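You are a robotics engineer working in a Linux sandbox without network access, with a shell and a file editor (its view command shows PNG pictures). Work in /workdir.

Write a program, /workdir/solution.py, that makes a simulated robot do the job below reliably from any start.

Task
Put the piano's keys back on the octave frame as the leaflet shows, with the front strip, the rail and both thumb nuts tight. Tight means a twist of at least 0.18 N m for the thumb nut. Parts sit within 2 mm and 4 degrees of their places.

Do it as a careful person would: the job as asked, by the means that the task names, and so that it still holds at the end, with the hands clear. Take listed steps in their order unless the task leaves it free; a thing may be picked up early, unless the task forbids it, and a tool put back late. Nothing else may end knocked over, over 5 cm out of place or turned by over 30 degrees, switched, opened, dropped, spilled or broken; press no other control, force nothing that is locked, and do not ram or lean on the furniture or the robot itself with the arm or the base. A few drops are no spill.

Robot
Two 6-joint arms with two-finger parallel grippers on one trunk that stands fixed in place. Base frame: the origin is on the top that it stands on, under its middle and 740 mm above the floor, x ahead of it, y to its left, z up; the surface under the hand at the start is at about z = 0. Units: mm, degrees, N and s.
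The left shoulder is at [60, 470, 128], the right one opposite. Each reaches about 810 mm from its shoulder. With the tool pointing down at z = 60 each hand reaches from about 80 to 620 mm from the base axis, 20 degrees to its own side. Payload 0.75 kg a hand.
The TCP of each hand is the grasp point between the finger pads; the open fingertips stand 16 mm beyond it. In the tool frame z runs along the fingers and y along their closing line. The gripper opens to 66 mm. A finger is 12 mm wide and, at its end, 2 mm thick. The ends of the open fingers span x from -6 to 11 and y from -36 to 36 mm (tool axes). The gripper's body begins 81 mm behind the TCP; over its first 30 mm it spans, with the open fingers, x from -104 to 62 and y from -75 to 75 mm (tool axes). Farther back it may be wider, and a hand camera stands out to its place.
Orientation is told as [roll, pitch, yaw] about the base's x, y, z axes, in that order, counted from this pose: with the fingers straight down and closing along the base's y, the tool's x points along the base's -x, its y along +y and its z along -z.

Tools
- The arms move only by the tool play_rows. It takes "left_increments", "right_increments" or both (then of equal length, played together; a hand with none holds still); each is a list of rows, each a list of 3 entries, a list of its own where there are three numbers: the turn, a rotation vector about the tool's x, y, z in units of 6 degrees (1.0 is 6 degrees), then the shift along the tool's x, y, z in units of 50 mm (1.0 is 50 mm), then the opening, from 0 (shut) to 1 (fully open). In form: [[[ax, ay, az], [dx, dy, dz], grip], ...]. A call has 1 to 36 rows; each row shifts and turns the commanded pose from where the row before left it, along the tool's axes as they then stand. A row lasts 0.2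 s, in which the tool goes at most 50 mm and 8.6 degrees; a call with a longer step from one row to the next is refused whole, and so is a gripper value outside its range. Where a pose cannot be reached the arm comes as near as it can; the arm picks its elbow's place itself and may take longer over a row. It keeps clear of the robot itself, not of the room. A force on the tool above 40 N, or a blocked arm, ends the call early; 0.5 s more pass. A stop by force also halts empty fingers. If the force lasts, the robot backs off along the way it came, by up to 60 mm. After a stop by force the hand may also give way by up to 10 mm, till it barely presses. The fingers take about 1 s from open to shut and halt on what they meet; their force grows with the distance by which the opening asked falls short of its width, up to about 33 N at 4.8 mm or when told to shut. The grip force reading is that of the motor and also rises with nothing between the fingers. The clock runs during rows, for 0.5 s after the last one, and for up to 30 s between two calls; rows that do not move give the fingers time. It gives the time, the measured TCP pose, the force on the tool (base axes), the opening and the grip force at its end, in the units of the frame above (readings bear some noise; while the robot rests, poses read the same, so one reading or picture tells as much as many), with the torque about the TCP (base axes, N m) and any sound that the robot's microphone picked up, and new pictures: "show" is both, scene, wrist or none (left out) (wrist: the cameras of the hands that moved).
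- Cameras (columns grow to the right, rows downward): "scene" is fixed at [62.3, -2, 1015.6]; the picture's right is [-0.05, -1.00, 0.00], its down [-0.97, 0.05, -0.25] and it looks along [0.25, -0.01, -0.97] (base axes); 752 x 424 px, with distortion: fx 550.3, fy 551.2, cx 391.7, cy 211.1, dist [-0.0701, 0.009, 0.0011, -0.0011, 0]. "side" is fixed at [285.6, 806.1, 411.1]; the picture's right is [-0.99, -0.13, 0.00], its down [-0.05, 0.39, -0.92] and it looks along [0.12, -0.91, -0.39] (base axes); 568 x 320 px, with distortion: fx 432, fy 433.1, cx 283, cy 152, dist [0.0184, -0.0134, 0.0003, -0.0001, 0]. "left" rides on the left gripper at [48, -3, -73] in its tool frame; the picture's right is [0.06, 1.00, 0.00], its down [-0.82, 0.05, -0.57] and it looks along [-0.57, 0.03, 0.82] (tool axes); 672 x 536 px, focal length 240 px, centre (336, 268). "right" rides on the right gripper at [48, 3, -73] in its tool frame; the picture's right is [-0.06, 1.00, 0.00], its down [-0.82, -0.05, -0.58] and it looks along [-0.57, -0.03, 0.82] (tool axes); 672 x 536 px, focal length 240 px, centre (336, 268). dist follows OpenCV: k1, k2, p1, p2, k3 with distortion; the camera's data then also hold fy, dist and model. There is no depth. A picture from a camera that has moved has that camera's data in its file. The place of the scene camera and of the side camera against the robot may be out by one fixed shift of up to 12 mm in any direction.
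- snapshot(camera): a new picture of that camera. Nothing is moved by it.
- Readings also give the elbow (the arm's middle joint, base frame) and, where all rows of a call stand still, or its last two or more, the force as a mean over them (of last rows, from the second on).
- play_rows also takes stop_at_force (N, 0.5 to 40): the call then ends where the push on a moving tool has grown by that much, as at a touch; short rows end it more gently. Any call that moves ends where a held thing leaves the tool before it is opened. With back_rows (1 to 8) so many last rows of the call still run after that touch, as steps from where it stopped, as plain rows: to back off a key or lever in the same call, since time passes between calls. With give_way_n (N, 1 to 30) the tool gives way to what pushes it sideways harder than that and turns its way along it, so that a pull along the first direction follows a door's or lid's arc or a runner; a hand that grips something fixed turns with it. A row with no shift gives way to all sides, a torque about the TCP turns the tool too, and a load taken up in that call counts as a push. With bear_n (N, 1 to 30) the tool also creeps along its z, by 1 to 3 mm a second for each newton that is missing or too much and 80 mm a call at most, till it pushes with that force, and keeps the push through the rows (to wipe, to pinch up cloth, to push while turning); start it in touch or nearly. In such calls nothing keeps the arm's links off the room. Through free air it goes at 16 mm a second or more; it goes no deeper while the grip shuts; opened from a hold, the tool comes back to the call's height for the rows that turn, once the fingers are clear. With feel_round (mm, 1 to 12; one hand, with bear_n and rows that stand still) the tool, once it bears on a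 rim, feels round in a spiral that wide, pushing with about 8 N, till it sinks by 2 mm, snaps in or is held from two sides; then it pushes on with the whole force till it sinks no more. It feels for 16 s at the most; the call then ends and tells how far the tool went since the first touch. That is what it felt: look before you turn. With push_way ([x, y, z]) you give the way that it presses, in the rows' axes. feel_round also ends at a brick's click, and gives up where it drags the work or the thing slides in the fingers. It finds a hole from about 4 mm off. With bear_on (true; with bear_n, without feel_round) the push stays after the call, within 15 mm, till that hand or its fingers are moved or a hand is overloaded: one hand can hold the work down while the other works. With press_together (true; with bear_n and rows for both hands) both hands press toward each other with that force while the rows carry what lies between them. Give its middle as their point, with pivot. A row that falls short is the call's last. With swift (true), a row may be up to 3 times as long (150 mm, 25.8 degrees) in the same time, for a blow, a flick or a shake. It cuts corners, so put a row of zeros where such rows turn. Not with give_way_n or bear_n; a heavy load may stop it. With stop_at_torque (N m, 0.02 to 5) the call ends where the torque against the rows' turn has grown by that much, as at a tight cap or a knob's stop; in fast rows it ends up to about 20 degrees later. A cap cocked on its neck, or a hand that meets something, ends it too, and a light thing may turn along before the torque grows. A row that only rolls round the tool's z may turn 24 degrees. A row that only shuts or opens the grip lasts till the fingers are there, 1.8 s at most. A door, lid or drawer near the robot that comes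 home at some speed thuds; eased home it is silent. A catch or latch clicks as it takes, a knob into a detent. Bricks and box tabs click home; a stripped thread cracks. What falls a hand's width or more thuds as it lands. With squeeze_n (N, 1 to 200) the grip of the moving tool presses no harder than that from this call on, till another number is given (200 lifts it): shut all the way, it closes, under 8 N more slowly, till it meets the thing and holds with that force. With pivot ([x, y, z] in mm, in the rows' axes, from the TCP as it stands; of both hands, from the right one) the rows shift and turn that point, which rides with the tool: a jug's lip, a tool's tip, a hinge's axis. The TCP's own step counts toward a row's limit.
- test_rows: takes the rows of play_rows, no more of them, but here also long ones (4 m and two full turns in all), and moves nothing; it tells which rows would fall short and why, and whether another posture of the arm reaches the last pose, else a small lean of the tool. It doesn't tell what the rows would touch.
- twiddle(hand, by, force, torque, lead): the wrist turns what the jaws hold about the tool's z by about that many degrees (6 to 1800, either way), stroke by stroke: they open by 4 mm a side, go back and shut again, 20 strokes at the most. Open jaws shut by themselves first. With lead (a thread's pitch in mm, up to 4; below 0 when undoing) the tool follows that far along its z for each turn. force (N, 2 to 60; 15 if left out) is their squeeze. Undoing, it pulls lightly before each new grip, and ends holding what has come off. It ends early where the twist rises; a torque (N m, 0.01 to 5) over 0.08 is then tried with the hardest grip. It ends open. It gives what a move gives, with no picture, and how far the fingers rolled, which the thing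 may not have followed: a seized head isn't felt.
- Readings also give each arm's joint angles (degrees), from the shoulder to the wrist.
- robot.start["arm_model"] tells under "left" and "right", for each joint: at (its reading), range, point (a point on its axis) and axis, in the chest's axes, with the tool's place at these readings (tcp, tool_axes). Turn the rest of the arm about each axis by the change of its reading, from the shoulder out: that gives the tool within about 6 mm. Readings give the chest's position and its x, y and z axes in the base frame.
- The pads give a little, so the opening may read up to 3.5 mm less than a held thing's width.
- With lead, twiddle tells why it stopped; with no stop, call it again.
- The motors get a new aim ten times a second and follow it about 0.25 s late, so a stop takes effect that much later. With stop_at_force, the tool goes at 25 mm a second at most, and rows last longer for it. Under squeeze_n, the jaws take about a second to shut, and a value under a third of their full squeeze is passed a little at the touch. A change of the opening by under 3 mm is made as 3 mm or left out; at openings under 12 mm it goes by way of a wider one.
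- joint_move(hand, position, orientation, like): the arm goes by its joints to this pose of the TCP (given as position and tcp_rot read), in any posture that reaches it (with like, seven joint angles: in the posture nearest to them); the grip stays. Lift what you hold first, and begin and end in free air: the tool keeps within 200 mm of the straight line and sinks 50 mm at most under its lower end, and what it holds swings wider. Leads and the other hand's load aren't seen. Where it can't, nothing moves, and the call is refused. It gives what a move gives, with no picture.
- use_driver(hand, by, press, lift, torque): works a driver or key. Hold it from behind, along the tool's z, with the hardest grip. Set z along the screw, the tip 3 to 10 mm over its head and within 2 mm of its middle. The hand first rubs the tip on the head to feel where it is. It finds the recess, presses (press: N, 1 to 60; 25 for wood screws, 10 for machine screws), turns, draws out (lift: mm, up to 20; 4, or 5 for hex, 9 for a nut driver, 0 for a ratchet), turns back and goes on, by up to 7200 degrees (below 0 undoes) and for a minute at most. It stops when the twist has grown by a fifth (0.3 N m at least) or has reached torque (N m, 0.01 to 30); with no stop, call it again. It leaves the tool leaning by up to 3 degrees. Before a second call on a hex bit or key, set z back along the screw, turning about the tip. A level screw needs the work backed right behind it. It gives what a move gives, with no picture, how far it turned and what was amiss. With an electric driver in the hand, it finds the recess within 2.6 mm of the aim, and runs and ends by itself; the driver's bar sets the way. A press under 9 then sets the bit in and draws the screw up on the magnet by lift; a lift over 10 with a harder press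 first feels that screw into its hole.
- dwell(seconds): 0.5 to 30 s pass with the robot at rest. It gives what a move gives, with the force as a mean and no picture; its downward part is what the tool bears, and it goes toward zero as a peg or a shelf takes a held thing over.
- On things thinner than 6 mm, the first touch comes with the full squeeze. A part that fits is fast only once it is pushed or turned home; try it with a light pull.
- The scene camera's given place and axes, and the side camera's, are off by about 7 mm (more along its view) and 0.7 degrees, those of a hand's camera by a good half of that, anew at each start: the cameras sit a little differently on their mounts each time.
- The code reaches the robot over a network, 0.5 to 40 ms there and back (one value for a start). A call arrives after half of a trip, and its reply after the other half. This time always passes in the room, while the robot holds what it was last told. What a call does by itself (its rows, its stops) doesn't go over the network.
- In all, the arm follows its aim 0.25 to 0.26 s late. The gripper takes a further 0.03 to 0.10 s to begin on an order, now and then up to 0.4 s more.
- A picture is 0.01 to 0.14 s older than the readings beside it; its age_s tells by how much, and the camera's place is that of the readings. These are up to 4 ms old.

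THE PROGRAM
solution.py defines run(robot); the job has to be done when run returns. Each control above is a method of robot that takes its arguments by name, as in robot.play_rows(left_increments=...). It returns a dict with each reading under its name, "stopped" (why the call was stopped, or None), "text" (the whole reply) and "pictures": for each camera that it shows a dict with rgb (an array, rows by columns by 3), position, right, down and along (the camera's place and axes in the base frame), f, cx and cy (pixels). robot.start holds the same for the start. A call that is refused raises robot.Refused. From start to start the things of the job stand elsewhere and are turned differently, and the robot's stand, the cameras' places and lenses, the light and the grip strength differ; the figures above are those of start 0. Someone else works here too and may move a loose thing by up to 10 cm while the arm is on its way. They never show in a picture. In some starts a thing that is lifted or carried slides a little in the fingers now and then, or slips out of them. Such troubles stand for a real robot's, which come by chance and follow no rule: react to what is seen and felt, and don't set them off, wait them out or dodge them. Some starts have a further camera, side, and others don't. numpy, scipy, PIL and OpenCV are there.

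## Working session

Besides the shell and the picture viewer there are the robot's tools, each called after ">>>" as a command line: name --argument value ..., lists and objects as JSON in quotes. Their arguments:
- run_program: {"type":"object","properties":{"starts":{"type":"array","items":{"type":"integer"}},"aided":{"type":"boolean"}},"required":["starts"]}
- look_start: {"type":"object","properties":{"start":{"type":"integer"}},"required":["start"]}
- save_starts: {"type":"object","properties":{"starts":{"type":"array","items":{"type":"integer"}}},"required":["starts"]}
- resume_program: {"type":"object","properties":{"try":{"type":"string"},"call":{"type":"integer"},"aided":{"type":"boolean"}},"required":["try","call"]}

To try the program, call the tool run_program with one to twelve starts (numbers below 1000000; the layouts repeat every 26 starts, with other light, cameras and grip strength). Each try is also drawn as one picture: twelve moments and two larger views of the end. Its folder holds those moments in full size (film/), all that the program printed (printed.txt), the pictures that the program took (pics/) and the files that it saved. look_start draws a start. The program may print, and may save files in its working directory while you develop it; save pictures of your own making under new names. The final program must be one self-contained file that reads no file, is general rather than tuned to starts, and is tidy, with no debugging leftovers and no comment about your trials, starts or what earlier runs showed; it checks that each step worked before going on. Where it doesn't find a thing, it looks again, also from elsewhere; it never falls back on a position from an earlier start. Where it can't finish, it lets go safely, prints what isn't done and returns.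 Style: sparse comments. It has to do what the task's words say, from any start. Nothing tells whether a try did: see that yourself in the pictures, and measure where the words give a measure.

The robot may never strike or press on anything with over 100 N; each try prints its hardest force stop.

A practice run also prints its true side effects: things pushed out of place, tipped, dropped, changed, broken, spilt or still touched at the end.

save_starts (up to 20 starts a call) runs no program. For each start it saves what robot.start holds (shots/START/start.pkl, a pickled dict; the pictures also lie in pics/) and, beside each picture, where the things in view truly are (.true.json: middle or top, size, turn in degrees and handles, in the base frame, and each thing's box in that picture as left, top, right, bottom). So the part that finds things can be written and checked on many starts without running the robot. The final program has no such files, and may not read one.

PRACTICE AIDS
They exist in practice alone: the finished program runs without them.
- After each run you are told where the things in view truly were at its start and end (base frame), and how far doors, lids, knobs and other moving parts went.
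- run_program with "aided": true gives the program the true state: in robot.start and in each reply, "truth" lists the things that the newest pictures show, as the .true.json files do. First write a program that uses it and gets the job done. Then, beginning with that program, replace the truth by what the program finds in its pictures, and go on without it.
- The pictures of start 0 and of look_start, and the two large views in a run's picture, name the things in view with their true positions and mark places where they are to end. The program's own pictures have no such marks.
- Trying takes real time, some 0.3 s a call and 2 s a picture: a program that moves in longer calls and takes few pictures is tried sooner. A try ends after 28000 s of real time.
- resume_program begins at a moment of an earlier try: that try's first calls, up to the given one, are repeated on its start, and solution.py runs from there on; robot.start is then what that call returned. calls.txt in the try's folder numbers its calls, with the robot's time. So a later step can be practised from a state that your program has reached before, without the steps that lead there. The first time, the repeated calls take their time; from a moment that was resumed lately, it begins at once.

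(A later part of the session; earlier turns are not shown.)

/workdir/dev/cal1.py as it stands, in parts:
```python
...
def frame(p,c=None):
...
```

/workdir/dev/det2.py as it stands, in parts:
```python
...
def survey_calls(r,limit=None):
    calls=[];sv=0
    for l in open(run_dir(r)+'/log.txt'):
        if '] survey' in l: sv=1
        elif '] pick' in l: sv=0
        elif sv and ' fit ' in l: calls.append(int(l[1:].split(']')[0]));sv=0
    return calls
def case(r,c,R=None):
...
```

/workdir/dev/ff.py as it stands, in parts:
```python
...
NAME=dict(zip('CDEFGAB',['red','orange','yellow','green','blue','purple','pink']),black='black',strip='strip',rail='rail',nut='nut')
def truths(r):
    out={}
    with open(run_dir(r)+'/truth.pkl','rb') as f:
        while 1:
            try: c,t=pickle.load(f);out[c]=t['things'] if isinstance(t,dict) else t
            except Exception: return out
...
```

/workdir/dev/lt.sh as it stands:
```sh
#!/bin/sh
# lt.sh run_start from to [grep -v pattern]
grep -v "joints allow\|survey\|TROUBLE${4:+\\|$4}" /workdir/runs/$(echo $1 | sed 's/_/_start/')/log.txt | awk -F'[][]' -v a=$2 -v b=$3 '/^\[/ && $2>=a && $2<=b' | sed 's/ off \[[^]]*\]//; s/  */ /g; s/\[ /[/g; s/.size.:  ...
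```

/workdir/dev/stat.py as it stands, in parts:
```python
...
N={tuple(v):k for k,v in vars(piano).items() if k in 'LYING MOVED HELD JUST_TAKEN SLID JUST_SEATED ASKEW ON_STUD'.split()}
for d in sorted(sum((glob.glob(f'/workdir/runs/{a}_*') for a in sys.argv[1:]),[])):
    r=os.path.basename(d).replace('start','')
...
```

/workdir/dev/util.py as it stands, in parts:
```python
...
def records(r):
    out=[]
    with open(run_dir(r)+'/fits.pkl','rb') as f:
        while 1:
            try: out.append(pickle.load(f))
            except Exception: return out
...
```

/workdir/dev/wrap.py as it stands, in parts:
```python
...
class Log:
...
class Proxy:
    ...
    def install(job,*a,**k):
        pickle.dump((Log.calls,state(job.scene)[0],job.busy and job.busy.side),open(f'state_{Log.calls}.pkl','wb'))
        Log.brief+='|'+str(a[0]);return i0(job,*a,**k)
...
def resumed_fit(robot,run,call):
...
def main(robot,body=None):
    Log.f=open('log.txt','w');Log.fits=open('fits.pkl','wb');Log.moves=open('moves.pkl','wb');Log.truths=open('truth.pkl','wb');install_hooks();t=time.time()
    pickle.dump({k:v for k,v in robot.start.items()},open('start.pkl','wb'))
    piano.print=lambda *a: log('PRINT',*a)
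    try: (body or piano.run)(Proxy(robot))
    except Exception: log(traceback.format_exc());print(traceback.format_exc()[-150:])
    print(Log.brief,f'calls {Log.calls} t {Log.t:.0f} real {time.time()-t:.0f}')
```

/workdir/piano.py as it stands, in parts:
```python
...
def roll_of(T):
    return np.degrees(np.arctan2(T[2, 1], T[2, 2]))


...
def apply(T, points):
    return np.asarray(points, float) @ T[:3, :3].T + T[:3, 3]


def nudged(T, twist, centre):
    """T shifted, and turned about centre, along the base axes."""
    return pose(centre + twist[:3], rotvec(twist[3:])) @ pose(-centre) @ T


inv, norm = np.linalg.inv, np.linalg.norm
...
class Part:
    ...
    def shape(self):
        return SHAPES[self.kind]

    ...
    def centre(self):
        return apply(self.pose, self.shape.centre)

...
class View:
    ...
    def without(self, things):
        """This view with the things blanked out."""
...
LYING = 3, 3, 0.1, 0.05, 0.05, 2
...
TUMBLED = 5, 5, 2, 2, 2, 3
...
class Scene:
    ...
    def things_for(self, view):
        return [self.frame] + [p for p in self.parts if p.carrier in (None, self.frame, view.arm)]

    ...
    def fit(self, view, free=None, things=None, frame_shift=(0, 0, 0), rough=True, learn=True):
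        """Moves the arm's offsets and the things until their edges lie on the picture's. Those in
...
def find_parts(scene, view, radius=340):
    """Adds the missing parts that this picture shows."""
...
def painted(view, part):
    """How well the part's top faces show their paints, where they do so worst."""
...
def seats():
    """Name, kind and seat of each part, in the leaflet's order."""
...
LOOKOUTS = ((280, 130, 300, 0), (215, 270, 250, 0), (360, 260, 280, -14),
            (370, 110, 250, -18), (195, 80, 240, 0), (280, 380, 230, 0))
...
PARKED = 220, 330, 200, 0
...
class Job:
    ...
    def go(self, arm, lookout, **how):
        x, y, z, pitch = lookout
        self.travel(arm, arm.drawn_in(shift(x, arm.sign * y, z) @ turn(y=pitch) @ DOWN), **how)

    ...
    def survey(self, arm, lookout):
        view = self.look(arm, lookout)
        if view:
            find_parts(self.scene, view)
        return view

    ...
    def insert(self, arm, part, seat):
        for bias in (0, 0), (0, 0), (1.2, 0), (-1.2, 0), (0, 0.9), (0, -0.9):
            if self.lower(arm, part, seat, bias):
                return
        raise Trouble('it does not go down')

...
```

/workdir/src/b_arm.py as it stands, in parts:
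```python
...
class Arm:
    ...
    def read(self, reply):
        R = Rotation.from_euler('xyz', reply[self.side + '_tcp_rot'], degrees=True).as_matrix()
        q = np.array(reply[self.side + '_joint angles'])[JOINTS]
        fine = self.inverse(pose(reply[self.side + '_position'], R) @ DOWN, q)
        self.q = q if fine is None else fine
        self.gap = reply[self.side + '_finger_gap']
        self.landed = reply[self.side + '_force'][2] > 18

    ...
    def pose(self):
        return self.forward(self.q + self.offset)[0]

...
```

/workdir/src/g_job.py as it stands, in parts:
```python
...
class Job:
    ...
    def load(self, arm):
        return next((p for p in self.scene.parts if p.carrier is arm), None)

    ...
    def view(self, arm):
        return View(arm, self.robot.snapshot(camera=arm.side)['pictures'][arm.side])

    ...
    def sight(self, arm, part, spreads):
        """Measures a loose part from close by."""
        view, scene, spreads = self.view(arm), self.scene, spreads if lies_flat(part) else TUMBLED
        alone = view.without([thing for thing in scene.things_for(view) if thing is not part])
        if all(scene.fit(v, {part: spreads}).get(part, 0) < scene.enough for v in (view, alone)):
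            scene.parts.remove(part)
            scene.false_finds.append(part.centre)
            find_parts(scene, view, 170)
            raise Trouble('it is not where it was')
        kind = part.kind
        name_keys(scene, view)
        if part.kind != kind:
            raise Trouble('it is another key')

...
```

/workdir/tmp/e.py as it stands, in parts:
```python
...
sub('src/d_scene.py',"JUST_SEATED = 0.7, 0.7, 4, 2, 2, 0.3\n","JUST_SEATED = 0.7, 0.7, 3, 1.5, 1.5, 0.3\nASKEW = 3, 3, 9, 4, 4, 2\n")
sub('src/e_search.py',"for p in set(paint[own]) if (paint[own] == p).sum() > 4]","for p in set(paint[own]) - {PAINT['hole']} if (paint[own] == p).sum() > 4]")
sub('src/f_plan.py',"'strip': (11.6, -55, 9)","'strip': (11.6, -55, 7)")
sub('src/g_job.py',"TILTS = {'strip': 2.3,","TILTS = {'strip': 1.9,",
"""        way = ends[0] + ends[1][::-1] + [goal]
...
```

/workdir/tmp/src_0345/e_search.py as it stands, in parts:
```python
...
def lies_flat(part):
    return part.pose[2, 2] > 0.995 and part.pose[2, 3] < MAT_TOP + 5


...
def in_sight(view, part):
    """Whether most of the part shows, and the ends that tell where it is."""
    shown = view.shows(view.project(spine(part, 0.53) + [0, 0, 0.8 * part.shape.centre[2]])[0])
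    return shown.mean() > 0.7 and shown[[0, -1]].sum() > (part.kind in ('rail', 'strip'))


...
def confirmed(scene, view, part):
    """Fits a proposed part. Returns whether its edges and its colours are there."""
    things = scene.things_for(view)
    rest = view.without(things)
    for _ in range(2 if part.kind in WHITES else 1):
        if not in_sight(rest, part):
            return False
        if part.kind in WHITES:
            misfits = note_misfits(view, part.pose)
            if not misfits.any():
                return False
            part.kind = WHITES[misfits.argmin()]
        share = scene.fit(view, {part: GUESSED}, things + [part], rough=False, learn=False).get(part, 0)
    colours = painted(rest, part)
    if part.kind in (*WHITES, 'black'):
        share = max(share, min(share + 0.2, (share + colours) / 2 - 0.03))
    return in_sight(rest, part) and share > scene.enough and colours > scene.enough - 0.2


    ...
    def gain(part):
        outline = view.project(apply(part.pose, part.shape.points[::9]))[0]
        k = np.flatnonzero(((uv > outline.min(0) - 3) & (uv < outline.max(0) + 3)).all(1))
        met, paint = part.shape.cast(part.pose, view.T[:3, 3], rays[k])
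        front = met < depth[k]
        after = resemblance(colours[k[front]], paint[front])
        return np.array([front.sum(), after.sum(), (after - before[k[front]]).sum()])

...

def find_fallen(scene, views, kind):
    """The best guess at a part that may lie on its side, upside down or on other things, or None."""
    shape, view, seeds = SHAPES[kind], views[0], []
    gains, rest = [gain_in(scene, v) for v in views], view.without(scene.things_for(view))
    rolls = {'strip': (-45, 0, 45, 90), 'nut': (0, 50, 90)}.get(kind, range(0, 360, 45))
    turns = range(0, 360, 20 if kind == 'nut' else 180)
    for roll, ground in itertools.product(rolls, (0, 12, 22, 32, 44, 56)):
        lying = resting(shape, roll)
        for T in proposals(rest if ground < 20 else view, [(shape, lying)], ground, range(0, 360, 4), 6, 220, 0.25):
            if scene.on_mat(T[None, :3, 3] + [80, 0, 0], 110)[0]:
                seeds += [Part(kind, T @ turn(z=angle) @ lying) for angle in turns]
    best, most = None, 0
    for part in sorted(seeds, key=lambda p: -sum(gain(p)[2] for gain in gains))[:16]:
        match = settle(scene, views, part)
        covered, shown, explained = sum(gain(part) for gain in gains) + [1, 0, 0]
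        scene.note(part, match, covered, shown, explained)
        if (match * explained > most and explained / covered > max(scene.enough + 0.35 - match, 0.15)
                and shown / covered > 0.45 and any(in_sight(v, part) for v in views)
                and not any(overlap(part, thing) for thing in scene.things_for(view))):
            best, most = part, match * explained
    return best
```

View /workdir/tmp/a.jpg

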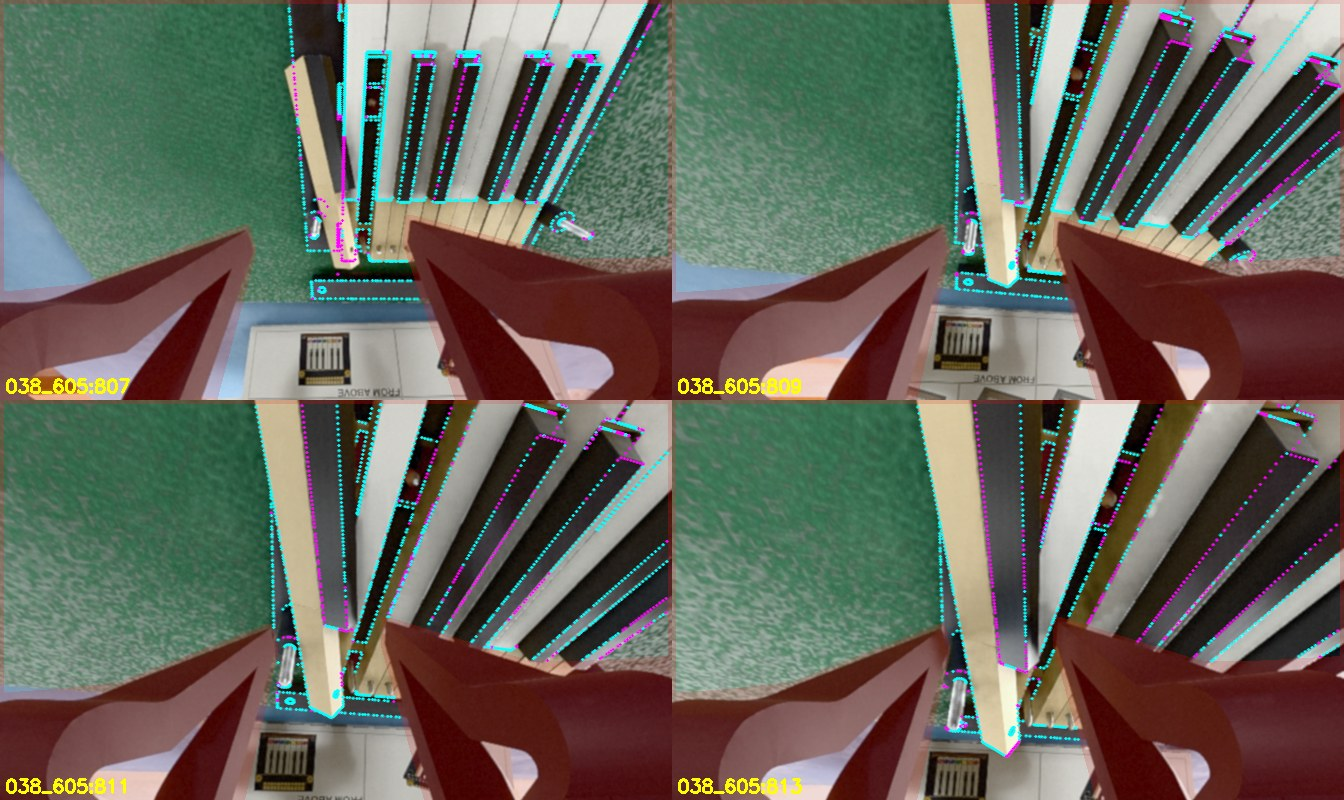

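```bash
cd /workdir && export OMP_NUM_THREADS=1; sh dev/lt.sh 038_611 570 722 | grep  "FALLEN\|m0\.\|m1\.\|install\|pick" | cut -c1-110 | head -90; cat dev/ff2.py; ls runs/038_start611/fallen*_3.pkl
```

```text
[576] FALLEN black 1 -> None 25s
[576] m0.47 sh0.69 ex0.34 n439 black [269.1 -65.2 37.3] r 7 p -1 y 63
[576] m0.43 sh0.63 ex0.22 n702 black [255.1 -68.4 59.9] r 8 p -1 y 63
[576] m0.54 sh0.56 ex0.19 n597 black [267.4 -30.8 46.3] r -134 p 0 y 66
[579] FALLEN black 1 -> None 16s
[579] m0.37 sh0.53 ex0.24 n374 black [493.3 39.2 73] r -50 p 0 y 88
[579] m0.38 sh0.52 ex0.23 n357 black [503.3 36.7 61] r -52 p 0 y 88
[579] m0.28 sh0.51 ex0.27 n381 black [493.5 94.8 73.5] r -50 p 1 y 89
[582] FALLEN black 1 -> None 18s
[582] m0.18 sh0.27 ex0.04 n293 black [511.3 64.6 75.2] r 135 p 4 y 74
[582] m0.03 sh0.35 ex0.04 n474 black [505.7 63.2 70.8] r 134 p -0 y -108
[582] m0.87 sh0.88 ex-0.00 n750 black [417.8 -239.8 41.1] r -2 p -4 y 86
[585] FALLEN black 1 -> None 19s
[585] m0.95 sh0.65 ex0.10 n193 black [321.6 55.7 36.3] r 86 p 4 y -6
[585] m0.61 sh0.62 ex0.14 n194 black [312.2 37 45.6] r -44 p 2 y -11
[585] m0.72 sh0.67 ex0.12 n183 black [327.5 57 36.4] r 46 p 5 y -1
[588] FALLEN black 1 -> black [258.5 -34.5 50.2] r -100 p 2 y 68 18s
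[588] m0.69 sh0.61 ex0.29 n549 black [258.5 -34.5 50.2] r -100 p 2 y 68
[588] m0.48 sh0.70 ex0.36 n520 black [247.9 -68.8 72.4] r -9 p -2 y 66
[588] m0.58 sh0.59 ex0.22 n626 black [260.6 -29.1 60.5] r -132 p -0 y 69
[594] FALLEN black 3 -> None 24s
[594] m0.39 sh0.69 ex0.33 n2164 black [254.3 -59 39] r 1 p -3 y 79
[594] m0.22 sh0.62 ex0.22 n3659 black [251.5 -56.3 60.5] r -3 p -0 y 78
[594] m0.23 sh0.57 ex0.15 n4034 black [253.3 -52.4 68] r -3 p 3 y 73
[594] pick right black t=1383
[610] FALLEN black 1 -> None 19s
[610] m0.75 sh0.63 ex0.11 n243 black [299 -50.9 46.7] r -58 p 1 y -7
[610] m0.44 sh0.70 ex0.15 n183 black [310 17 45.9] r 44 p 2 y -1
[610] m0.51 sh0.68 ex0.11 n187 black [316.9 0.2 36.6] r -40 p 4 y -8
[613] FALLEN black 1 -> None 17s
[613] m0.28 sh0.50 ex0.21 n439 black [494.1 61.7 73.1] r -52 p 0 y 88
[613] m0.29 sh0.52 ex0.22 n398 black [504.1 36.8 61] r -52 p 0 y 88
[613] m0.75 sh0.80 ex0.04 n330 black [317.1 95.4 28.2] r 86 p -0 y 171
[616] FALLEN black 1 -> None 16s
[616] m0.00 sh0.37 ex-0.06 n103 black [362 34.7 27.4] r 91 p 1 y 88
[616] m0.00 sh0.08 ex-0.57 n62 black [361.9 34.3 27.1] r 87 p -0 y -93
[616] m0.17 sh0.36 ex-0.29 n213 black [366.2 36.5 35.6] r -39 p -0 y -94
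[619] FALLEN black 1 -> None 15s
[619] m0.68 sh0.56 ex0.39 n175 black [216.9 -28.1 37.8] r -179 p 0 y 104
[619] m0.68 sh0.55 ex0.38 n173 black [216.5 -28.1 37.7] r 179 p -0 y -75
[619] m1.00 sh0.79 ex0.62 n36 black [303.8 -6.7 34.9] r 179 p -2 y 173
[622] FALLEN black 1 -> black [225.4 -82.8 67.8] r -9 p 4 y 98 18s
[622] m0.72 sh0.75 ex0.36 n525 black [225.4 -82.8 67.8] r -9 p 4 y 98
[622] m0.40 sh0.79 ex0.46 n486 black [225.8 -74.8 60.5] r -11 p 0 y 100
[622] m0.70 sh0.79 ex0.45 n246 black [231.9 -71.7 37.1] r -14 p -1 y 101
[628] FALLEN black 3 -> None 21s
[628] m0.44 sh0.69 ex0.37 n1932 black [229.6 -71.2 42.9] r -14 p -3 y 103
[628] m0.45 sh0.69 ex0.36 n1881 black [230.3 -71.1 39.7] r -14 p -1 y 102
[628] m0.38 sh0.59 ex0.16 n4822 black [224.2 -80.5 78.1] r -19 p -4 y 102
[628] pick left black t=1555
[654] install black t=1614
[656] FALLEN black 1 -> None 17s
[656] m0.36 sh0.57 ex0.27 n1946 black [214.9 -49.9 67.5] r -28 p -4 y 118
[656] m0.40 sh0.60 ex0.29 n1549 black [225.9 -78.6 58] r -14 p -0 y 116
[656] m0.33 sh0.55 ex0.25 n1765 black [219.7 -67.1 56.2] r -141 p 0 y 116
[658] FALLEN black 1 -> None 15s
[658] m0.90 sh0.86 ex0.01 n989 black [305.3 96.2 62.6] r 90 p -1 y 174
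[658] m0.64 sh0.71 ex0.03 n248 black [318 95.8 29.1] r 86 p 0 y 164
[658] m0.69 sh0.68 ex0.02 n302 black [313.9 96.2 38.6] r 87 p -0 y 166
[661] FALLEN black 1 -> None 15s
[661] m0.00 sh0.25 ex-0.29 n276 black [368 6.5 36.2] r 150 p -0 y 85
[661] m0.00 sh0.71 ex-0.09 n1554 black [338.9 1.6 59.6] r 180 p -0 y 84
[661] m0.13 sh0.77 ex-0.08 n874 black [338.7 75.3 71.7] r -0 p 0 y -94
[664] FALLEN black 1 -> black [215.1 -25.1 37.7] r -180 p 0 y 105 15s
[664] m0.78 sh0.75 ex0.34 n190 black [208.3 -14.8 38.9] r -101 p 0 y 106
[664] m0.62 sh0.59 ex0.44 n168 black [215.1 -25.1 37.7] r -180 p 0 y 105
[664] m0.57 sh0.57 ex0.42 n170 black [215 -25.2 37.8] r 179 p -0 y -75
[671] FALLEN black 3 -> None 24s
[671] m0.27 sh0.64 ex0.21 n3832 black [223.6 -76.2 70.6] r -12 p -3 y 100
[671] m0.24 sh0.70 ex0.30 n2999 black [228.9 -80.5 54.7] r -13 p -1 y 100
[671] m0.22 sh0.69 ex0.29 n3039 black [228.7 -80.4 55] r -15 p -2 y 101
[673] FALLEN black 1 -> black [225.5 -82.9 67.8] r -11 p 5 y 97 20s
[673] m0.66 sh0.75 ex0.36 n517 black [225.5 -82.9 67.8] r -11 p 5 y 97
[673] m0.45 sh0.80 ex0.48 n481 black [226.1 -75.1 61.4] r -13 p -0 y 100
[673] m0.61 sh0.78 ex0.46 n260 black [231.5 -71.6 37.3] r -12 p -0 y 102
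[679] FALLEN black 3 -> None 29s
[679] m0.35 sh0.66 ex0.26 n4490 black [223.9 -80.2 74.8] r -12 p -6 y 102
[679] m0.45 sh0.72 ex0.39 n1920 black [228.9 -71.1 43.7] r -13 p -3 y 104
[679] m0.47 sh0.72 ex0.38 n1884 black [229.5 -71 41.1] r -13 p -1 y 103
[679] pick right black t=1764
[691] FALLEN black 1 -> black [225.8 -70.6 61.1] r -14 p 0 y 104 19s
[691] m0.53 sh0.85 ex0.52 n693 black [225.8 -70.6 61.1] r -14 p 0 y 104
[691] m0.51 sh0.78 ex0.40 n735 black [225.2 -75.1 60.6] r -4 p 0 y 102
[691] m0.47 sh0.77 ex0.40 n776 black [225.8 -72.5 69.2] r -18 p 3 y 104
[697] FALLEN black 3 -> None 24s
[697] m0.33 sh0.71 ex0.36 n3703 black [225.9 -75.7 62] r -11 p -8 y 102
[697] m0.34 sh0.66 ex0.27 n4159 black [223.9 -78.9 70.9] r -10 p -6 y 102
[697] m0.47 sh0.72 ex0.40 n1853 black [228.6 -71.3 43.9] r -12 p -3 y 104
[700] FALLEN black 1 -> None 21s
[700] m0.29 sh0.50 ex0.20 n380 black [503.4 37 60.5] r -52 p 0 y 88
from ff import *
fs=sorted(glob.glob('/workdir/runs/*/fallen_*.pkl'));fs=[f for f in fs if int(f[-5])>1 or '035_' in f or '033_' in f]
for f in fs[int(sys.argv[1])::2]:
    r=f.split('/')[-2].replace('_start','_')
    try: sc,kind,views=load(r,f)
    except Exception as e: print(r,f[-12:],'ERR',e);continue
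    L=[];o0=piano.overlap
    def ov(p,t):
        pts=apply(inv(t.pose),spine(p,.45));n=sum(t.shape.distance(x[None])==0 for x in pts)
        if n: L.append((p.centre.round().tolist(),t.kind,int(n)))
        return o0(p,t)
    piano.overlap=ov;o=piano.find_fallen(sc,views,kind);piano.overlap=o0
    print(r,f.split('/')[-1][7:-4],kind,o and wrap.describe(o),L,flush=True)
runs/038_start611/fallen_211_3.pkl
runs/038_start611/fallen_255_3.pkl
runs/038_start611/fallen_275_3.pkl
runs/038_start611/fallen_399_3.pkl
runs/038_start611/fallen_463_3.pkl
runs/038_start611/fallen_594_3.pkl
runs/038_start611/fallen_628_3.pkl
runs/038_start611/fallen_671_3.pkl
runs/038_start611/fallen_679_3.pkl
runs/038_start611/fallen_697_3.pkl
runs/038_start611/fallen_715_3.pkl
```

```bash
cd /workdir && export OMP_NUM_THREADS=1; cat dev/ff.py; ls runs/*/fallen_*_3.pkl | wc -l; ls runs/*/fallen_*_1.pkl | wc -l;  ls runs/*/fallen_*_3.pkl | cut -d/ -f2 | uniq -c | tr '\n' ' '
```

```text
from util import *
# ff.py kind nviews run...   rerun find_fallen on saved cases, compare with truth
NAME=dict(zip('CDEFGAB',['red','orange','yellow','green','blue','purple','pink']),black='black',strip='strip',rail='rail',nut='nut')
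def truths(r):
    out={}
    with open(run_dir(r)+'/truth.pkl','rb') as f:
        while 1:
            try: c,t=pickle.load(f);out[c]=t['things'] if isinstance(t,dict) else t
            except Exception: return out
def load(r,f):
    s,kind,vs,enough=pickle.load(open(f,'rb'));st=pickle.load(open(run_dir(r)+'/start.pkl','rb'))
    arms=[Arm(types.SimpleNamespace(start=st),x) for x in('left','right')];sc=Scene(arms);wrap.restore(sc,s);views=[]
    for c,side,T in vs:
        a=arms[side=='right'];v=View(a,picture(r,c,side));v.T=T;v.call=c;views.append(v)
    return sc,kind,views
if __name__=='__main__':
  ims=[]
  for r in sys.argv[3:]:
    tr=truths(r)
    for f in sorted(glob.glob(run_dir(r)+'/fallen_*.pkl'),key=lambda f:int(f.split('_')[-2])):
        if (int(f[-5])>1)!=(sys.argv[2]=='m') or pickle.load(open(f,'rb'))[1]!=sys.argv[1]: continue
        sc,kind,views=load(r,f);C=[];sc.note=lambda p,m,c,s,e: C.append((m*e,m,c,s,e,p));o=find_fallen(sc,views,kind)
        if not C: print(r,f[-10:],'none');continue
        _,m,c,s,e,p=max(C,key=lambda c:c[0]);t=[t for v in views for t in tr[v.call] if NAME[kind] in t['name']];t=t and min(t,key=lambda t:norm(p.centre-t['centre']))
        print(r,f.split('_')[-2],len(views),bool(o),f'm{m:.2f} sh{s/c:.2f} ex{e/c:.2f}',p.centre.round(),'axis',p.pose[:3,2],t and (t['centre'],t['tilt']))
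        for v in views:
            pts,sl,own,sh,(uv,n,pa,pb)=sc.edges(v,[p],sc.things_for(v));u=v.project(p.centre[None])[0][0]
            im=cv2.resize(cv2.getRectSubPix(cv2.imread(picfile(r,v.call)),(81,81),tuple(map(float,u))),None,fx=2,fy=2,interpolation=cv2.INTER_CUBIC)
            for q in uv: cv2.circle(im,tuple(np.round((q-u+40.5)*16-4).astype(int)),7,(255,0,255),-1,cv2.LINE_AA,3)
            ims.append(im)
        ims+=[ims[0]*0]*(-len(ims)%3)
  sheet(ims,9)
109
307
      2 031_start0       3 031_start1       3 031_start3       3 031_start9       1 032_start10       1 032_start13       1 032_start26       3 032_start27       2 032_start29       3 032_start39       7 032_start52       9 032_start55       1 033_start521       1 033_start530       2 034_start533       3 035_start562       1 036_start570       1 036_start571       1 036_start574       1 036_start578       2 037_start578       3 038_start601       6 038_start603      11 038_start605       9 038_start607       9 038_start609      11 038_start611       3 038_start613       6 038_start615 
```

```bash
cd /workdir && export OMP_NUM_THREADS=1; python - <<'P'
f='src/e_search.py';s=open(f).read()
s=s.replace('''def find_fallen(scene, views, kind):''','''def groped(part, worth):
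    """A like part, moved by ever smaller random steps to where it is worth more."""
    draws, most = np.random.default_rng(0).normal(size=(300, 6)), worth(part)
    for size, draw in zip(np.linspace(1, 0.2, len(draws)), draws):
        twist = size * draw * [6, 4, 8, 12, 14, 4] * (abs(draw) > 0.6)
        trial = Part(part.kind, part.place @ nudged(np.eye(4), twist, part.shape.centre))
        value = worth(trial)
        if value > most:
            part, most = trial, value
    return Part(part.kind, part.place)


def find_fallen(scene, views, kind):''')
s=s.replace('''    best, most = None, 0
    for part in sorted(seeds, key=lambda p: -sum(gain(p)[2] for gain in gains))[:16]:
''','''
    def worth(part):
        return sum(gain(part)[2] for gain in gains)

    seeds, best, most = sorted(seeds, key=worth, reverse=True)[:16], None, 0
    for part in seeds + [groped(seed, worth) for seed in seeds[:3]]:
''')
open(f,'w').write(s)
f='src/g_job.py';s=open(f).read()
s=s.replace('''        view, scene, spreads = self.view(arm), self.scene, spreads if lies_flat(part) else TUMBLED
        alone = view.without([thing for thing in scene.things_for(view) if thing is not part])
        if all(scene.fit(v, {part: spreads}).get(part, 0) < scene.enough for v in (view, alone)):
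''','''        view, scene, least = self.view(arm), self.scene, self.scene.enough
        if not lies_flat(part):
            spreads, least = TUMBLED, least - 0.15 * (spreads is LYING)
        alone = view.without([thing for thing in scene.things_for(view) if thing is not part])
        if all(scene.fit(v, {part: spreads}).get(part, 0) < least for v in (view, alone)):
''')
open(f,'w').write(s)
P
./build.sh; cat > dev/ff3.py <<'P'
from ff import *
fs=sorted(f for a in sys.argv[2:] for f in glob.glob(f'/workdir/runs/{a}'))
for f in fs[int(sys.argv[1])::2]:
    r=f.split('/')[-2].replace('_start','_')
    try: sc,kind,views=load(r,f)
    except Exception as e: print(r,f[-12:],'ERR',e);continue
    C=[];sc.note=lambda p,m,c,s,e: C.append((m*e,m,c,s,e,p));t0=time.time();o=find_fallen(sc,views,kind)
    try: tr=truths(r);t=[t for v in views for t in tr[v.call] if NAME[kind] in t['name']]
    except Exception: t=[]
    d=lambda c:f'm{c[1]:.2f} e{c[4]/c[2]:.2f} {c[0]:.0f} {c[5].centre.round().astype(int).tolist()} r{roll_of(c[5].pose):.0f} p{-np.degrees(np.arcsin(c[5].pose[2,0])):.0f}'+'*'*(c[5] is o)
    if len(C)<4: print(r,'few');continue
    a,b=max(C[:-3],key=lambda c:c[0]),max(C[-3:],key=lambda c:c[0]);p=(o or b[5]);t=t and min(t,key=lambda t:norm(p.centre-t['centre']))
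    print(r[4:],f.split('/')[-1][7:-4],kind,'OK' if o else '--',d(a),'|',d(b),'|',t and ([int(x) for x in t['centre']],t['tilt']),f'{time.time()-t0:.0f}s',flush=True)
P
for i in 0 1; do python dev/ff3.py $i '038_start611/fallen_[67]*_3.pkl' '038_start611/fallen_594_3.pkl' '038_start611/fallen_576_1.pkl' '038_start611/fallen_656_1.pkl' > tmp/ff3_$i.txt 2>&1 & done; wait; cat tmp/ff3_?.txt
```

```text
611 576_1 black -- m0.47 e0.34 70 [269, -65, 37] r7 p-1 | m0.49 e0.34 115 [251, -70, 66] r5 p-24 | ([245, -63, 70], 37) 21s
611 628_3 black OK m0.45 e0.36 314 [230, -71, 43] r-14 p-3 | m0.79 e0.58 1740 [227, -78, 62] r-13 p-29* | ([222, -73, 62], 31) 35s
611 671_3 black OK m0.24 e0.30 220 [229, -80, 55] r-13 p-1 | m0.85 e0.56 1529 [227, -78, 62] r-13 p-28* | ([222, -73, 62], 31) 32s
611 697_3 black OK m0.33 e0.36 430 [226, -76, 62] r-11 p-8 | m0.84 e0.58 1790 [227, -78, 61] r-14 p-29* | ([222, -73, 62], 31) 36s
611 594_3 black OK m0.38 e0.33 275 [254, -59, 39] r1 p-2 | m0.92 e0.50 1778 [250, -68, 69] r0 p-37* | ([245, -63, 70], 37) 34s
611 656_1 black -- m0.36 e0.27 185 [215, -50, 68] r-28 p-4 | m0.39 e0.34 193 [208, -45, 50] r-141 p3 | ([222, -73, 62], 31) 23s
611 679_3 black OK m0.35 e0.27 417 [224, -80, 75] r-11 p-6 | m0.79 e0.58 1775 [227, -78, 62] r-13 p-28* | ([222, -73, 62], 31) 35s
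611 715_3 black OK m0.34 e0.37 457 [227, -79, 57] r-9 p-5 | m0.81 e0.60 1918 [227, -78, 61] r-14 p-29* | ([222, -73, 62], 31) 37s
```

```bash
cd /workdir && export OMP_NUM_THREADS=1; cat dev/det2.py; (for i in 0; do python dev/ff3.py $i '03[3-8]*/fallen_*_3.pkl' > tmp/ff3_$i.txt 2>&1 & done) ; ls shots | head -40 | tr '\n' ' '
```

```text
"""det2.py [-v] runs: each survey picture alone, from no parts; reports misses and false finds"""
from util import *
import collections
ALL='021_26 021_27 021_29 021_39 022_52 022_55 022_62 022_65 025_106 025_109 025_116 025_121 026_107 026_114 027_202 027_204 027_205 027_207 027_215 027_219 027_222 027_226'.split()
def survey_calls(r,limit=None):
    calls=[];sv=0
    for l in open(run_dir(r)+'/log.txt'):
        if '] survey' in l: sv=1
        elif '] pick' in l: sv=0
        elif sv and ' fit ' in l: calls.append(int(l[1:].split(']')[0]));sv=0
    return calls
def case(r,c,R=None):
    R=R or records(r);rec=[x for x in R if x['call']==c][-1];sc,v,ps=rebuild(r,rec,'after')
    find_mat(sc,v)
    if not os.environ.get("NOTINT"): find_tint(sc,v)
    th=truth_parts(json.load(open(f"/workdir/shots/{int(r.split('_')[1])%26}/pics/000_scene.true.json"))['things'])
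    C=sc.frame.pose@inv(th[0].pose);th=th[1:];th.append(Part('nut',th[0].place*1));th[-1].place=inv(C)@sc.frame.pose@shift(-105,236,12)
    for t in th: t.place=C@t.place
    sc.parts=[p for p in sc.parts if p.carrier];th=[t for t in th if t.kind=='black' or all(p.kind!=t.kind for p in sc.parts)]
    return sc,v,th
def visible(v,t): return v.shows(v.project(apply(t.pose,t.shape.centre*[1,1,1.8]+np.linspace(-.53,.53,24)[:,None]*(t.shape.high-t.shape.low)*[1,0,0]))[0]).mean()
if __name__=='__main__':
  tot=collections.Counter();T=[]
  for r in [a for a in sys.argv[1:] if a[0]!='-'] or ALL:
    R=records(r);calls=survey_calls(r);calls=calls if r=='027_205' else [c for c in calls if c<(31 if r[:3]=='026' else 16)];out=[];ever=set()
    for c in calls:
        sc,v,th=case(r,c,R);n=len(sc.parts);t0=time.time();find_parts(sc,v);T.append(time.time()-t0);s='';used=set()
        for i,t in enumerate(th):
            e,p=min([(norm((p.centre-t.centre)[:2])+(abs((heading(p.pose)-heading(t.pose)+180)%360-180)>30)*50*(t.kind not in('nut','rail','strip')),j) for j,p in enumerate(sc.parts) if j>=n and (p.kind==t.kind or p.kind in WHITES and t.kind in WHITES)],default=(999,0))
            k='white' if t.kind in WHITES else t.kind;near=norm(t.centre[:2]-v.T[:2,3])<250
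            if e<24:
                used.add(p);tot[k,'ok' if e<9 else 'off']+=1;ever.add(i)
                if e>=9: s+=f' {t.kind}~{e:.0f}'
                if sc.parts[p].kind!=t.kind: s+=f' {t.kind}={sc.parts[p].kind}';tot[k,'name']+=1
            elif visible(v,t)>.85 and near: s+=f' -{t.kind}{i}';tot[k,'miss']+=1
        for j in range(n,len(sc.parts)):
            p=sc.parts[j]
            if j not in used and not(p.kind=='nut' and apply(inv(sc.frame.pose),p.centre)[0]<-60 and p.centre[1]>150): s+=f' FALSE {p.kind} {p.centre[:2].round()}';tot[p.kind,'false']+=1
        if s: out.append(f'{c}:{s};')
    print(r,*out,flush=True)
  print(' '.join(f'{a}/{b} {n}' for (a,b),n in sorted(tot.items())),'time',np.mean(T).round(1))
0 1 10 11 12 13 14 15 16 17 18 19 2 20 21 22 23 24 25 3 4 5 6 7 8 9 
```

```bash
cd /workdir && export OMP_NUM_THREADS=1; cat > dev/det6.py <<'P'
from det2 import *
c0=piano.confirmed;L=[]
def conf(scene,view,part):
    fit=scene.fit;M=[];scene.fit=lambda *a,**kw:(M.append(fit(*a,**kw)),M[-1])[1];ok=c0(scene,view,part);del scene.fit
    if ok: L.append((part,M[-1].get(part,0),painted(view.without(scene.things_for(view)),part)))
    return ok
piano.confirmed=conf
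for d in sorted(glob.glob('/workdir/runs/03[468]_*'))[::-1]:
    r=d.split('/')[-1].replace('_start','_')
    try: R=records(r)
    except Exception: continue
    for c in survey_calls(r)[:6]:
        if c>20 or not [x for x in R if x['call']==c]: continue
        sc,v,th=case(r,c,R);L.clear();find_parts(sc,v)
        for p,m,col in L:
            ok=any(norm((p.centre-t.centre)[:2])<24 and (p.kind==t.kind or p.kind in WHITES and t.kind in WHITES) for t in th) or p.kind=='nut' and apply(inv(sc.frame.pose),p.centre)[0]<-60 and p.centre[1]>150
            print(r,c,'white' if p.kind in WHITES else p.kind,int(ok),round(m,2),round(col,2),*p.centre[:2].round(),flush=True)
P
timeout 560 python dev/det6.py > tmp/det6.txt 2>&1; wc -l tmp/det6.txt; awk '$4==0' tmp/det6.txt | head -50; cat tmp/ff3_0.txt
```

```text
799 tmp/det6.txt
038_615 9 black 0 0.82 0.43 325.0 305.0
038_615 9 black 0 0.77 0.43 326.0 247.0
038_615 9 black 0 0.75 0.42 323.0 352.0
038_613 9 black 0 0.82 0.43 347.0 348.0
038_613 9 black 0 0.62 0.43 350.0 241.0
038_613 9 black 0 0.78 0.43 349.0 289.0
038_613 9 black 0 0.81 0.43 352.0 192.0
038_607 9 black 0 0.65 0.4 362.0 356.0
038_605 5 strip 0 0.68 0.46 325.0 281.0
038_605 9 black 0 0.79 0.5 347.0 284.0
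038_605 9 black 0 0.65 0.49 345.0 236.0
038_605 9 black 0 0.82 0.5 350.0 343.0
038_605 9 black 0 0.83 0.45 343.0 187.0
038_601 9 black 0 0.7 0.42 348.0 279.0
038_601 9 black 0 0.83 0.43 346.0 185.0
036_585 9 black 0 0.69 0.41 357.0 378.0
036_582 9 black 0 0.71 0.45 362.0 413.0
036_582 9 black 0 0.74 0.43 359.0 354.0
036_582 9 black 0 0.82 0.43 357.0 304.0
036_582 9 black 0 0.82 0.43 354.0 256.0
036_580 9 black 0 0.68 0.45 359.0 233.0
036_580 9 black 0 0.82 0.45 357.0 182.0
036_580 9 black 0 0.74 0.45 356.0 135.0
036_576 9 black 0 0.81 0.4 346.0 310.0
036_576 9 black 0 0.77 0.41 338.0 138.0
036_574 9 black 0 0.8 0.45 352.0 305.0
036_574 9 black 0 0.69 0.45 352.0 352.0
036_574 9 black 0 0.82 0.44 351.0 246.0
036_574 9 black 0 0.82 0.43 350.0 196.0
036_574 9 black 0 0.75 0.41 350.0 148.0
036_571 9 black 0 0.81 0.41 347.0 317.0
036_571 9 black 0 0.8 0.4 343.0 257.0
036_570 18 rail 0 0.62 0.41 460.0 28.0
036_568 18 black 0 0.77 0.42 345.0 -157.0
034_536 9 black 0 0.77 0.44 353.0 317.0
034_536 9 black 0 0.78 0.43 349.0 269.0
034_536 9 black 0 0.71 0.43 346.0 223.0
521 290_3 black OK m0.91 e0.63 2387 [296, -372, 29] r-1 p1 | m0.91 e0.63 2395 [296, -372, 29] r-1 p1* | [] 33s
533 248_3 nut OK m0.75 e0.70 693 [126, 18, 13] r88 p-0* | m0.73 e0.70 681 [126, 18, 13] r88 p1 | [] 16s
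562 151_3 E OK m1.00 e0.65 2506 [317, 270, 22] r-0 p0* | m1.00 e0.65 2505 [317, 270, 22] r-0 p0 | [] 30s
562 274_3 G -- m0.71 e0.09 18 [286, 63, 42] r3 p1 | m0.00 e0.33 0 [287, 62, 28] r-32 p7 | [] 30s
571 414_3 black OK m0.92 e0.81 3616 [268, -317, 18] r-96 p-0 | m0.92 e0.81 3639 [268, -317, 18] r-96 p-0* | [] 33s
578 36_3 C OK m0.93 e0.74 2894 [332, 325, 24] r-90 p1* | m0.93 e0.74 2893 [332, 325, 24] r-90 p1 | [] 32s
578 72_3 C OK m0.97 e0.74 2950 [351, 316, 24] r-90 p1* | m0.96 e0.74 2933 [351, 316, 24] r-90 p1 | [] 32s
601 181_3 E OK m0.96 e0.85 3589 [322, 165, 23] r90 p-0* | m0.58 e0.74 1908 [320, 164, 17] r-105 p0 | ([330, 165, 23], 90) 33s
603 1000_3 rail OK m0.88 e0.69 4930 [379, 0, 68] r15 p-0* | m0.87 e0.69 4896 [379, 0, 68] r-18 p0 | ([384, -2, 69], 159) 31s
603 392_3 A OK m0.94 e0.84 3493 [312, 150, 21] r-90 p2 | m0.94 e0.84 3495 [312, 150, 21] r-90 p2* | ([319, 150, 21], 90) 31s
603 66_3 C OK m0.96 e0.72 3068 [325, 289, 25] r-90 p-0 | m0.97 e0.72 3073 [325, 289, 25] r-90 p-0* | ([335, 288, 23], 90) 32s
605 187_3 E OK m1.00 e0.76 2826 [315, 237, 22] r-0 p0* | m1.00 e0.76 2824 [315, 237, 22] r-0 p0 | ([321, 236, 22], 0) 30s
605 459_3 B OK m1.00 e0.79 2931 [319, 286, 24] r1 p0* | m1.00 e0.79 2928 [319, 286, 24] r1 p0 | ([324, 286, 22], 0) 29s
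605 620_3 black OK m0.86 e0.81 4986 [226, 15, 62] r90 p-0 | m0.86 e0.81 5012 [226, 15, 62] r89 p-0* | ([231, 14, 62], 90) 40s
605 821_3 black OK m0.86 e0.52 2734 [310, -69, 57] r-56 p-13* | m0.86 e0.51 2724 [309, -69, 57] r-55 p-14 | ([314, -69, 58], 55) 39s
605 849_3 black OK m0.86 e0.49 2647 [310, -69, 57] r-56 p-13 | m0.87 e0.49 2656 [310, -69, 57] r-56 p-14* | ([314, -69, 58], 55) 37s
605 879_3 black OK m0.93 e0.32 895 [312, -69, 48] r-1 p-5* | m0.33 e0.59 488 [311, -9, 51] r-27 p1 | ([317, -69, 48], 5) 36s
```

```bash
cd /workdir && export OMP_NUM_THREADS=1; python - <<'P'
import numpy as np,collections
D=collections.defaultdict(list)
for l in open('tmp/det6.txt'):
    a=l.split();D[a[2],a[3]].append((float(a[4]),float(a[5])))
for k,v in sorted(D.items()):
    v=np.array(v);print(k,len(v),'match',np.percentile(v[:,0],[0,2,5,20,50,100]).round(2),'col',np.percentile(v[:,1],[0,2,5,10,20,50,100]).round(2),'sum',np.percentile(v.sum(1),[0,2,5,10,20,100]).round(2))
P
awk '$4==1 && $6<0.58' tmp/det6.txt
```

```text
('black', '0') 35 match [0.62 0.64 0.65 0.71 0.78 0.83] col [0.4  0.4  0.4  0.41 0.42 0.43 0.5 ] sum [1.05 1.05 1.08 1.12 1.14 1.32]
('black', '1') 255 match [0.52 0.69 0.78 0.9  0.96 1.  ] col [0.48 0.63 0.78 0.81 0.86 0.94 1.  ] sum [1.32 1.47 1.62 1.72 1.77 1.99]
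('nut', '1') 94 match [0.87 0.9  0.91 0.94 0.97 1.  ] col [0.89 0.93 0.95 0.98 0.99 1.   1.  ] sum [1.86 1.89 1.9  1.91 1.93 2.  ]
('rail', '0') 1 match [0.62 0.62 0.62 0.62 0.62 0.62] col [0.41 0.41 0.41 0.41 0.41 0.41 0.41] sum [1.03 1.03 1.03 1.03 1.03 1.03]
('rail', '1') 38 match [0.6  0.61 0.75 0.91 0.96 0.99] col [0.61 0.67 0.76 0.8  0.88 0.99 1.  ] sum [1.4  1.41 1.57 1.71 1.8  1.99]
('strip', '0') 1 match [0.68 0.68 0.68 0.68 0.68 0.68] col [0.46 0.46 0.46 0.46 0.46 0.46 0.46] sum [1.14 1.14 1.14 1.14 1.14 1.14]
('strip', '1') 42 match [0.7  0.73 0.75 0.98 0.99 1.  ] col [0.71 0.73 0.86 0.88 0.93 0.97 1.  ] sum [1.62 1.65 1.67 1.7  1.87 2.  ]
('white', '1') 333 match [0.47 0.75 0.8  0.95 0.99 1.  ] col [0.43 0.72 0.87 0.9  0.96 0.99 1.  ] sum [1.38 1.52 1.72 1.81 1.88 2.  ]
038_605 7 white 1 0.93 0.57 324.0 339.0
036_568 14 white 1 0.99 0.43 300.0 216.0
036_568 14 white 1 0.99 0.5 302.0 166.0
036_562 14 white 1 1.0 0.52 278.0 -102.0
036_562 14 white 1 0.95 0.57 272.0 -152.0
036_562 14 black 1 0.97 0.55 264.0 -242.0
036_562 14 black 1 0.95 0.52 259.0 -283.0
036_562 14 black 1 0.92 0.48 268.0 -200.0
036_562 14 black 1 1.0 0.53 388.0 -199.0
```

```bash
cd /workdir && export OMP_NUM_THREADS=1; python - <<'P'
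f='src/e_search.py';s=open(f).read()
s=s.replace('''    return in_sight(rest, part) and share > scene.enough and colours > scene.enough - 0.2
''','''    return in_sight(rest, part) and min(share, colours + 0.2, (share + colours - 0.15) / 2) > scene.enough
''')
open(f,'w').write(s)
P
./build.sh; (python dev/ff3.py 1 '03[3-8]*/fallen_*_3.pkl' > tmp/ff3_1.txt 2>&1 &) ; sh dev/lt.sh 038_603 26 70 | cut -c1-130; python - <<'P'
import pickle
f=open(f'/workdir/runs/038_start603/truth.pkl','rb');last=set()
while 1:
    try: c,t=pickle.load(f)
    except Exception: break
    for x in t:
        k=x['name']+str([round(v/3) for v in x['centre']])
        if 'dot' in x['name'] and k not in last and c<70: print(c,x['name'],x['centre'],x['yaw'],x['tilt'],x['foot_top_z']);last.add(k)
P
python dev/mz.py 1 0 0 672 400 2 038_603:31 038_603:33 038_603:53 038_603:57
```

```text
[26] lower left C (0, 0) t=56
[28] DROP 6 [317.6 212.2 122.3]
[31] fit l fr 0.97 [297.4 213 240.5]
[31] pick left C t=62
[33] fit l fr 0.00 C 0.33 [312.2 275.9 92.7]
[33] fit l fr 0.00 C 0.36 [312.3 275.9 92.7]
[35] fit l fr 0.98 [292.4 278.8 238.5]
[35] pick left C t=71
[37] fit l fr 0.00 C 0.45 [323.1 274.5 93.7]
[37] fit l fr 0.00 C 0.43 [323 274.5 93.6]
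[39] fit l fr 0.92 [303.6 276.2 240.1]
[41] fit l fr 0.98 [373.4 111.2 250.7]
[44] fit r fr 0.95 [369.6 -109.4 250.9]
[47] fit l fr 0.89 [201 79.7 239.2]
[47] FALLEN C 1 -> None 23s
[47] m0.42 sh0.55 ex0.27 n470 C [317.4 239.7 41.9] r -4 p 1 y -29
[47] m0.38 sh0.32 ex-0.06 n459 C [316.4 238.4 41.6] r -1 p -2 y 148
[47] m0.90 sh0.76 ex-0.05 n376 C [322.6 206.9 24.5] r -3 p 1 y -6
[50] fit r fr 0.92 [197.4 -79.8 234.4]
[50] FALLEN C 1 -> None 15s
[50] m0.63 sh0.77 ex-0.07 n431 C [296.3 -205.2 36] r -1 p -6 y -1
[50] m0.64 sh0.76 ex-0.08 n440 C [295.5 -204 38.2] r -2 p -6 y -1
[50] m0.43 sh0.66 ex-0.17 n495 C [290.2 -198.5 52.9] r -3 p 0 y -3
[53] fit l fr 0.69 [278.1 380.3 227.4]
[53] pick left C t=144
[55] fit l fr 0.00 C 0.67 [326.4 260.1 92.4]
[57] fit l fr 0.00 C 0.63 [323.1 257.3 63.3]
[58] !! stopped in row 5 (left hand): the force on the tool passed its limit at 53 N (the readings are from after the stop); the c
[60] fit l fr 0.96 [304.1 260.3 237]
[60] FALLEN C 1 -> C [326.4 289 23.8] r -93 p 1 y -1 15s
[60] m0.97 sh0.85 ex0.79 n1180 C [326.4 289 23.8] r -93 p 1 y -1
[60] m0.98 sh0.86 ex0.79 n1142 C [326.5 288.8 24] r -89 p 1 y -2
[60] m0.93 sh0.79 ex0.70 n1240 C [318 288.3 31.7] r -88 p -3 y -2
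[62] fit l fr 0.93 [372.7 223.5 200.5]
[64] fit l fr 0.64 [331.7 352.4 199.2]
[66] fit l fr 0.76 [327.5 290 202.9]
[66] FALLEN C 3 -> C [325.3 288.5 24.8] r -90 p -0 y -2 24s
[66] m0.97 sh0.80 ex0.72 n4424 C [325.3 288.5 24.8] r -90 p -0 y -2
[66] m0.96 sh0.80 ex0.72 n4424 C [325.3 288.5 24.9] r -90 p -0 y -2
[66] m0.96 sh0.80 ex0.72 n4423 C [325.3 288.5 24.9] r -90 p -0 y -2
[66] turn_upright C t=177
[66] pick left C t=177
[68] fit l fr 0.00 C 0.94 [296.5 288.6 89.3]
[70] fit l fr 0.00 C 0.88 [298.4 287.4 63.6]
1 red-dot key [339.0, 312.0, 22.0] -94.0 0 [12.0, 32.0]
1 orange-dot key [307.0, -162.0, 22.0] -94.0 0 [12.0, 32.0]
1 yellow-dot key [332.0, 212.0, 22.0] -94.0 0 [12.0, 32.0]
1 green-dot key [303.0, -212.0, 22.0] -94.0 0 [12.0, 32.0]
1 blue-dot key [342.0, 362.0, 22.0] -94.0 0 [12.0, 32.0]
1 purple-dot key [329.0, 162.0, 22.0] -94.0 0 [12.0, 32.0]
1 pink-dot key [335.0, 262.0, 22.0] -94.0 0 [12.0, 32.0]
27 red-dot key [335.0, 270.0, 35.0] -94.0 8 [12.0, 59.0]
59 red-dot key [335.0, 288.0, 23.0] -90.0 90 [12.0, 35.0]
```

View /workdir/tmp/a.jpg

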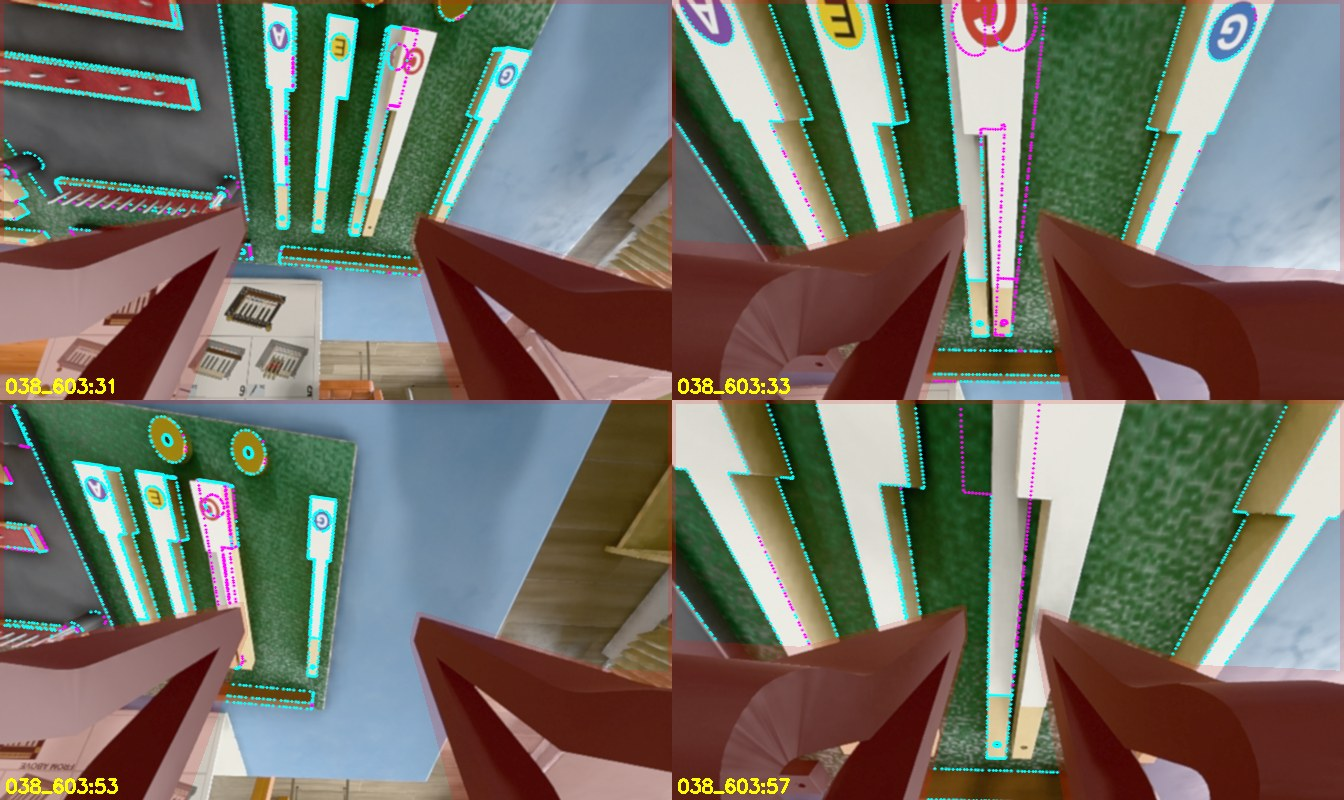

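```bash
cd /workdir && cat > solution.py <<'P'
import sys,os;sys.path.insert(0,'/workdir/dev')
from wrap import *
def body(robot):
    job=resumed_fit(robot,'038_start613',237);Log.last=''
    job.install(*seats()[2][1:]);job.survey(job.busy,LOOKOUTS[0]);job.go(job.busy,PARKED)
def run(robot): main(robot,body)
P
sed -n 236,239p runs/038_start613/calls.txt | cut -c1-100
```

```text
236 596.4 s play_rows
237 596.4 s snapshot
238 599.0 s play_rows
239 599.0 s snapshot
```

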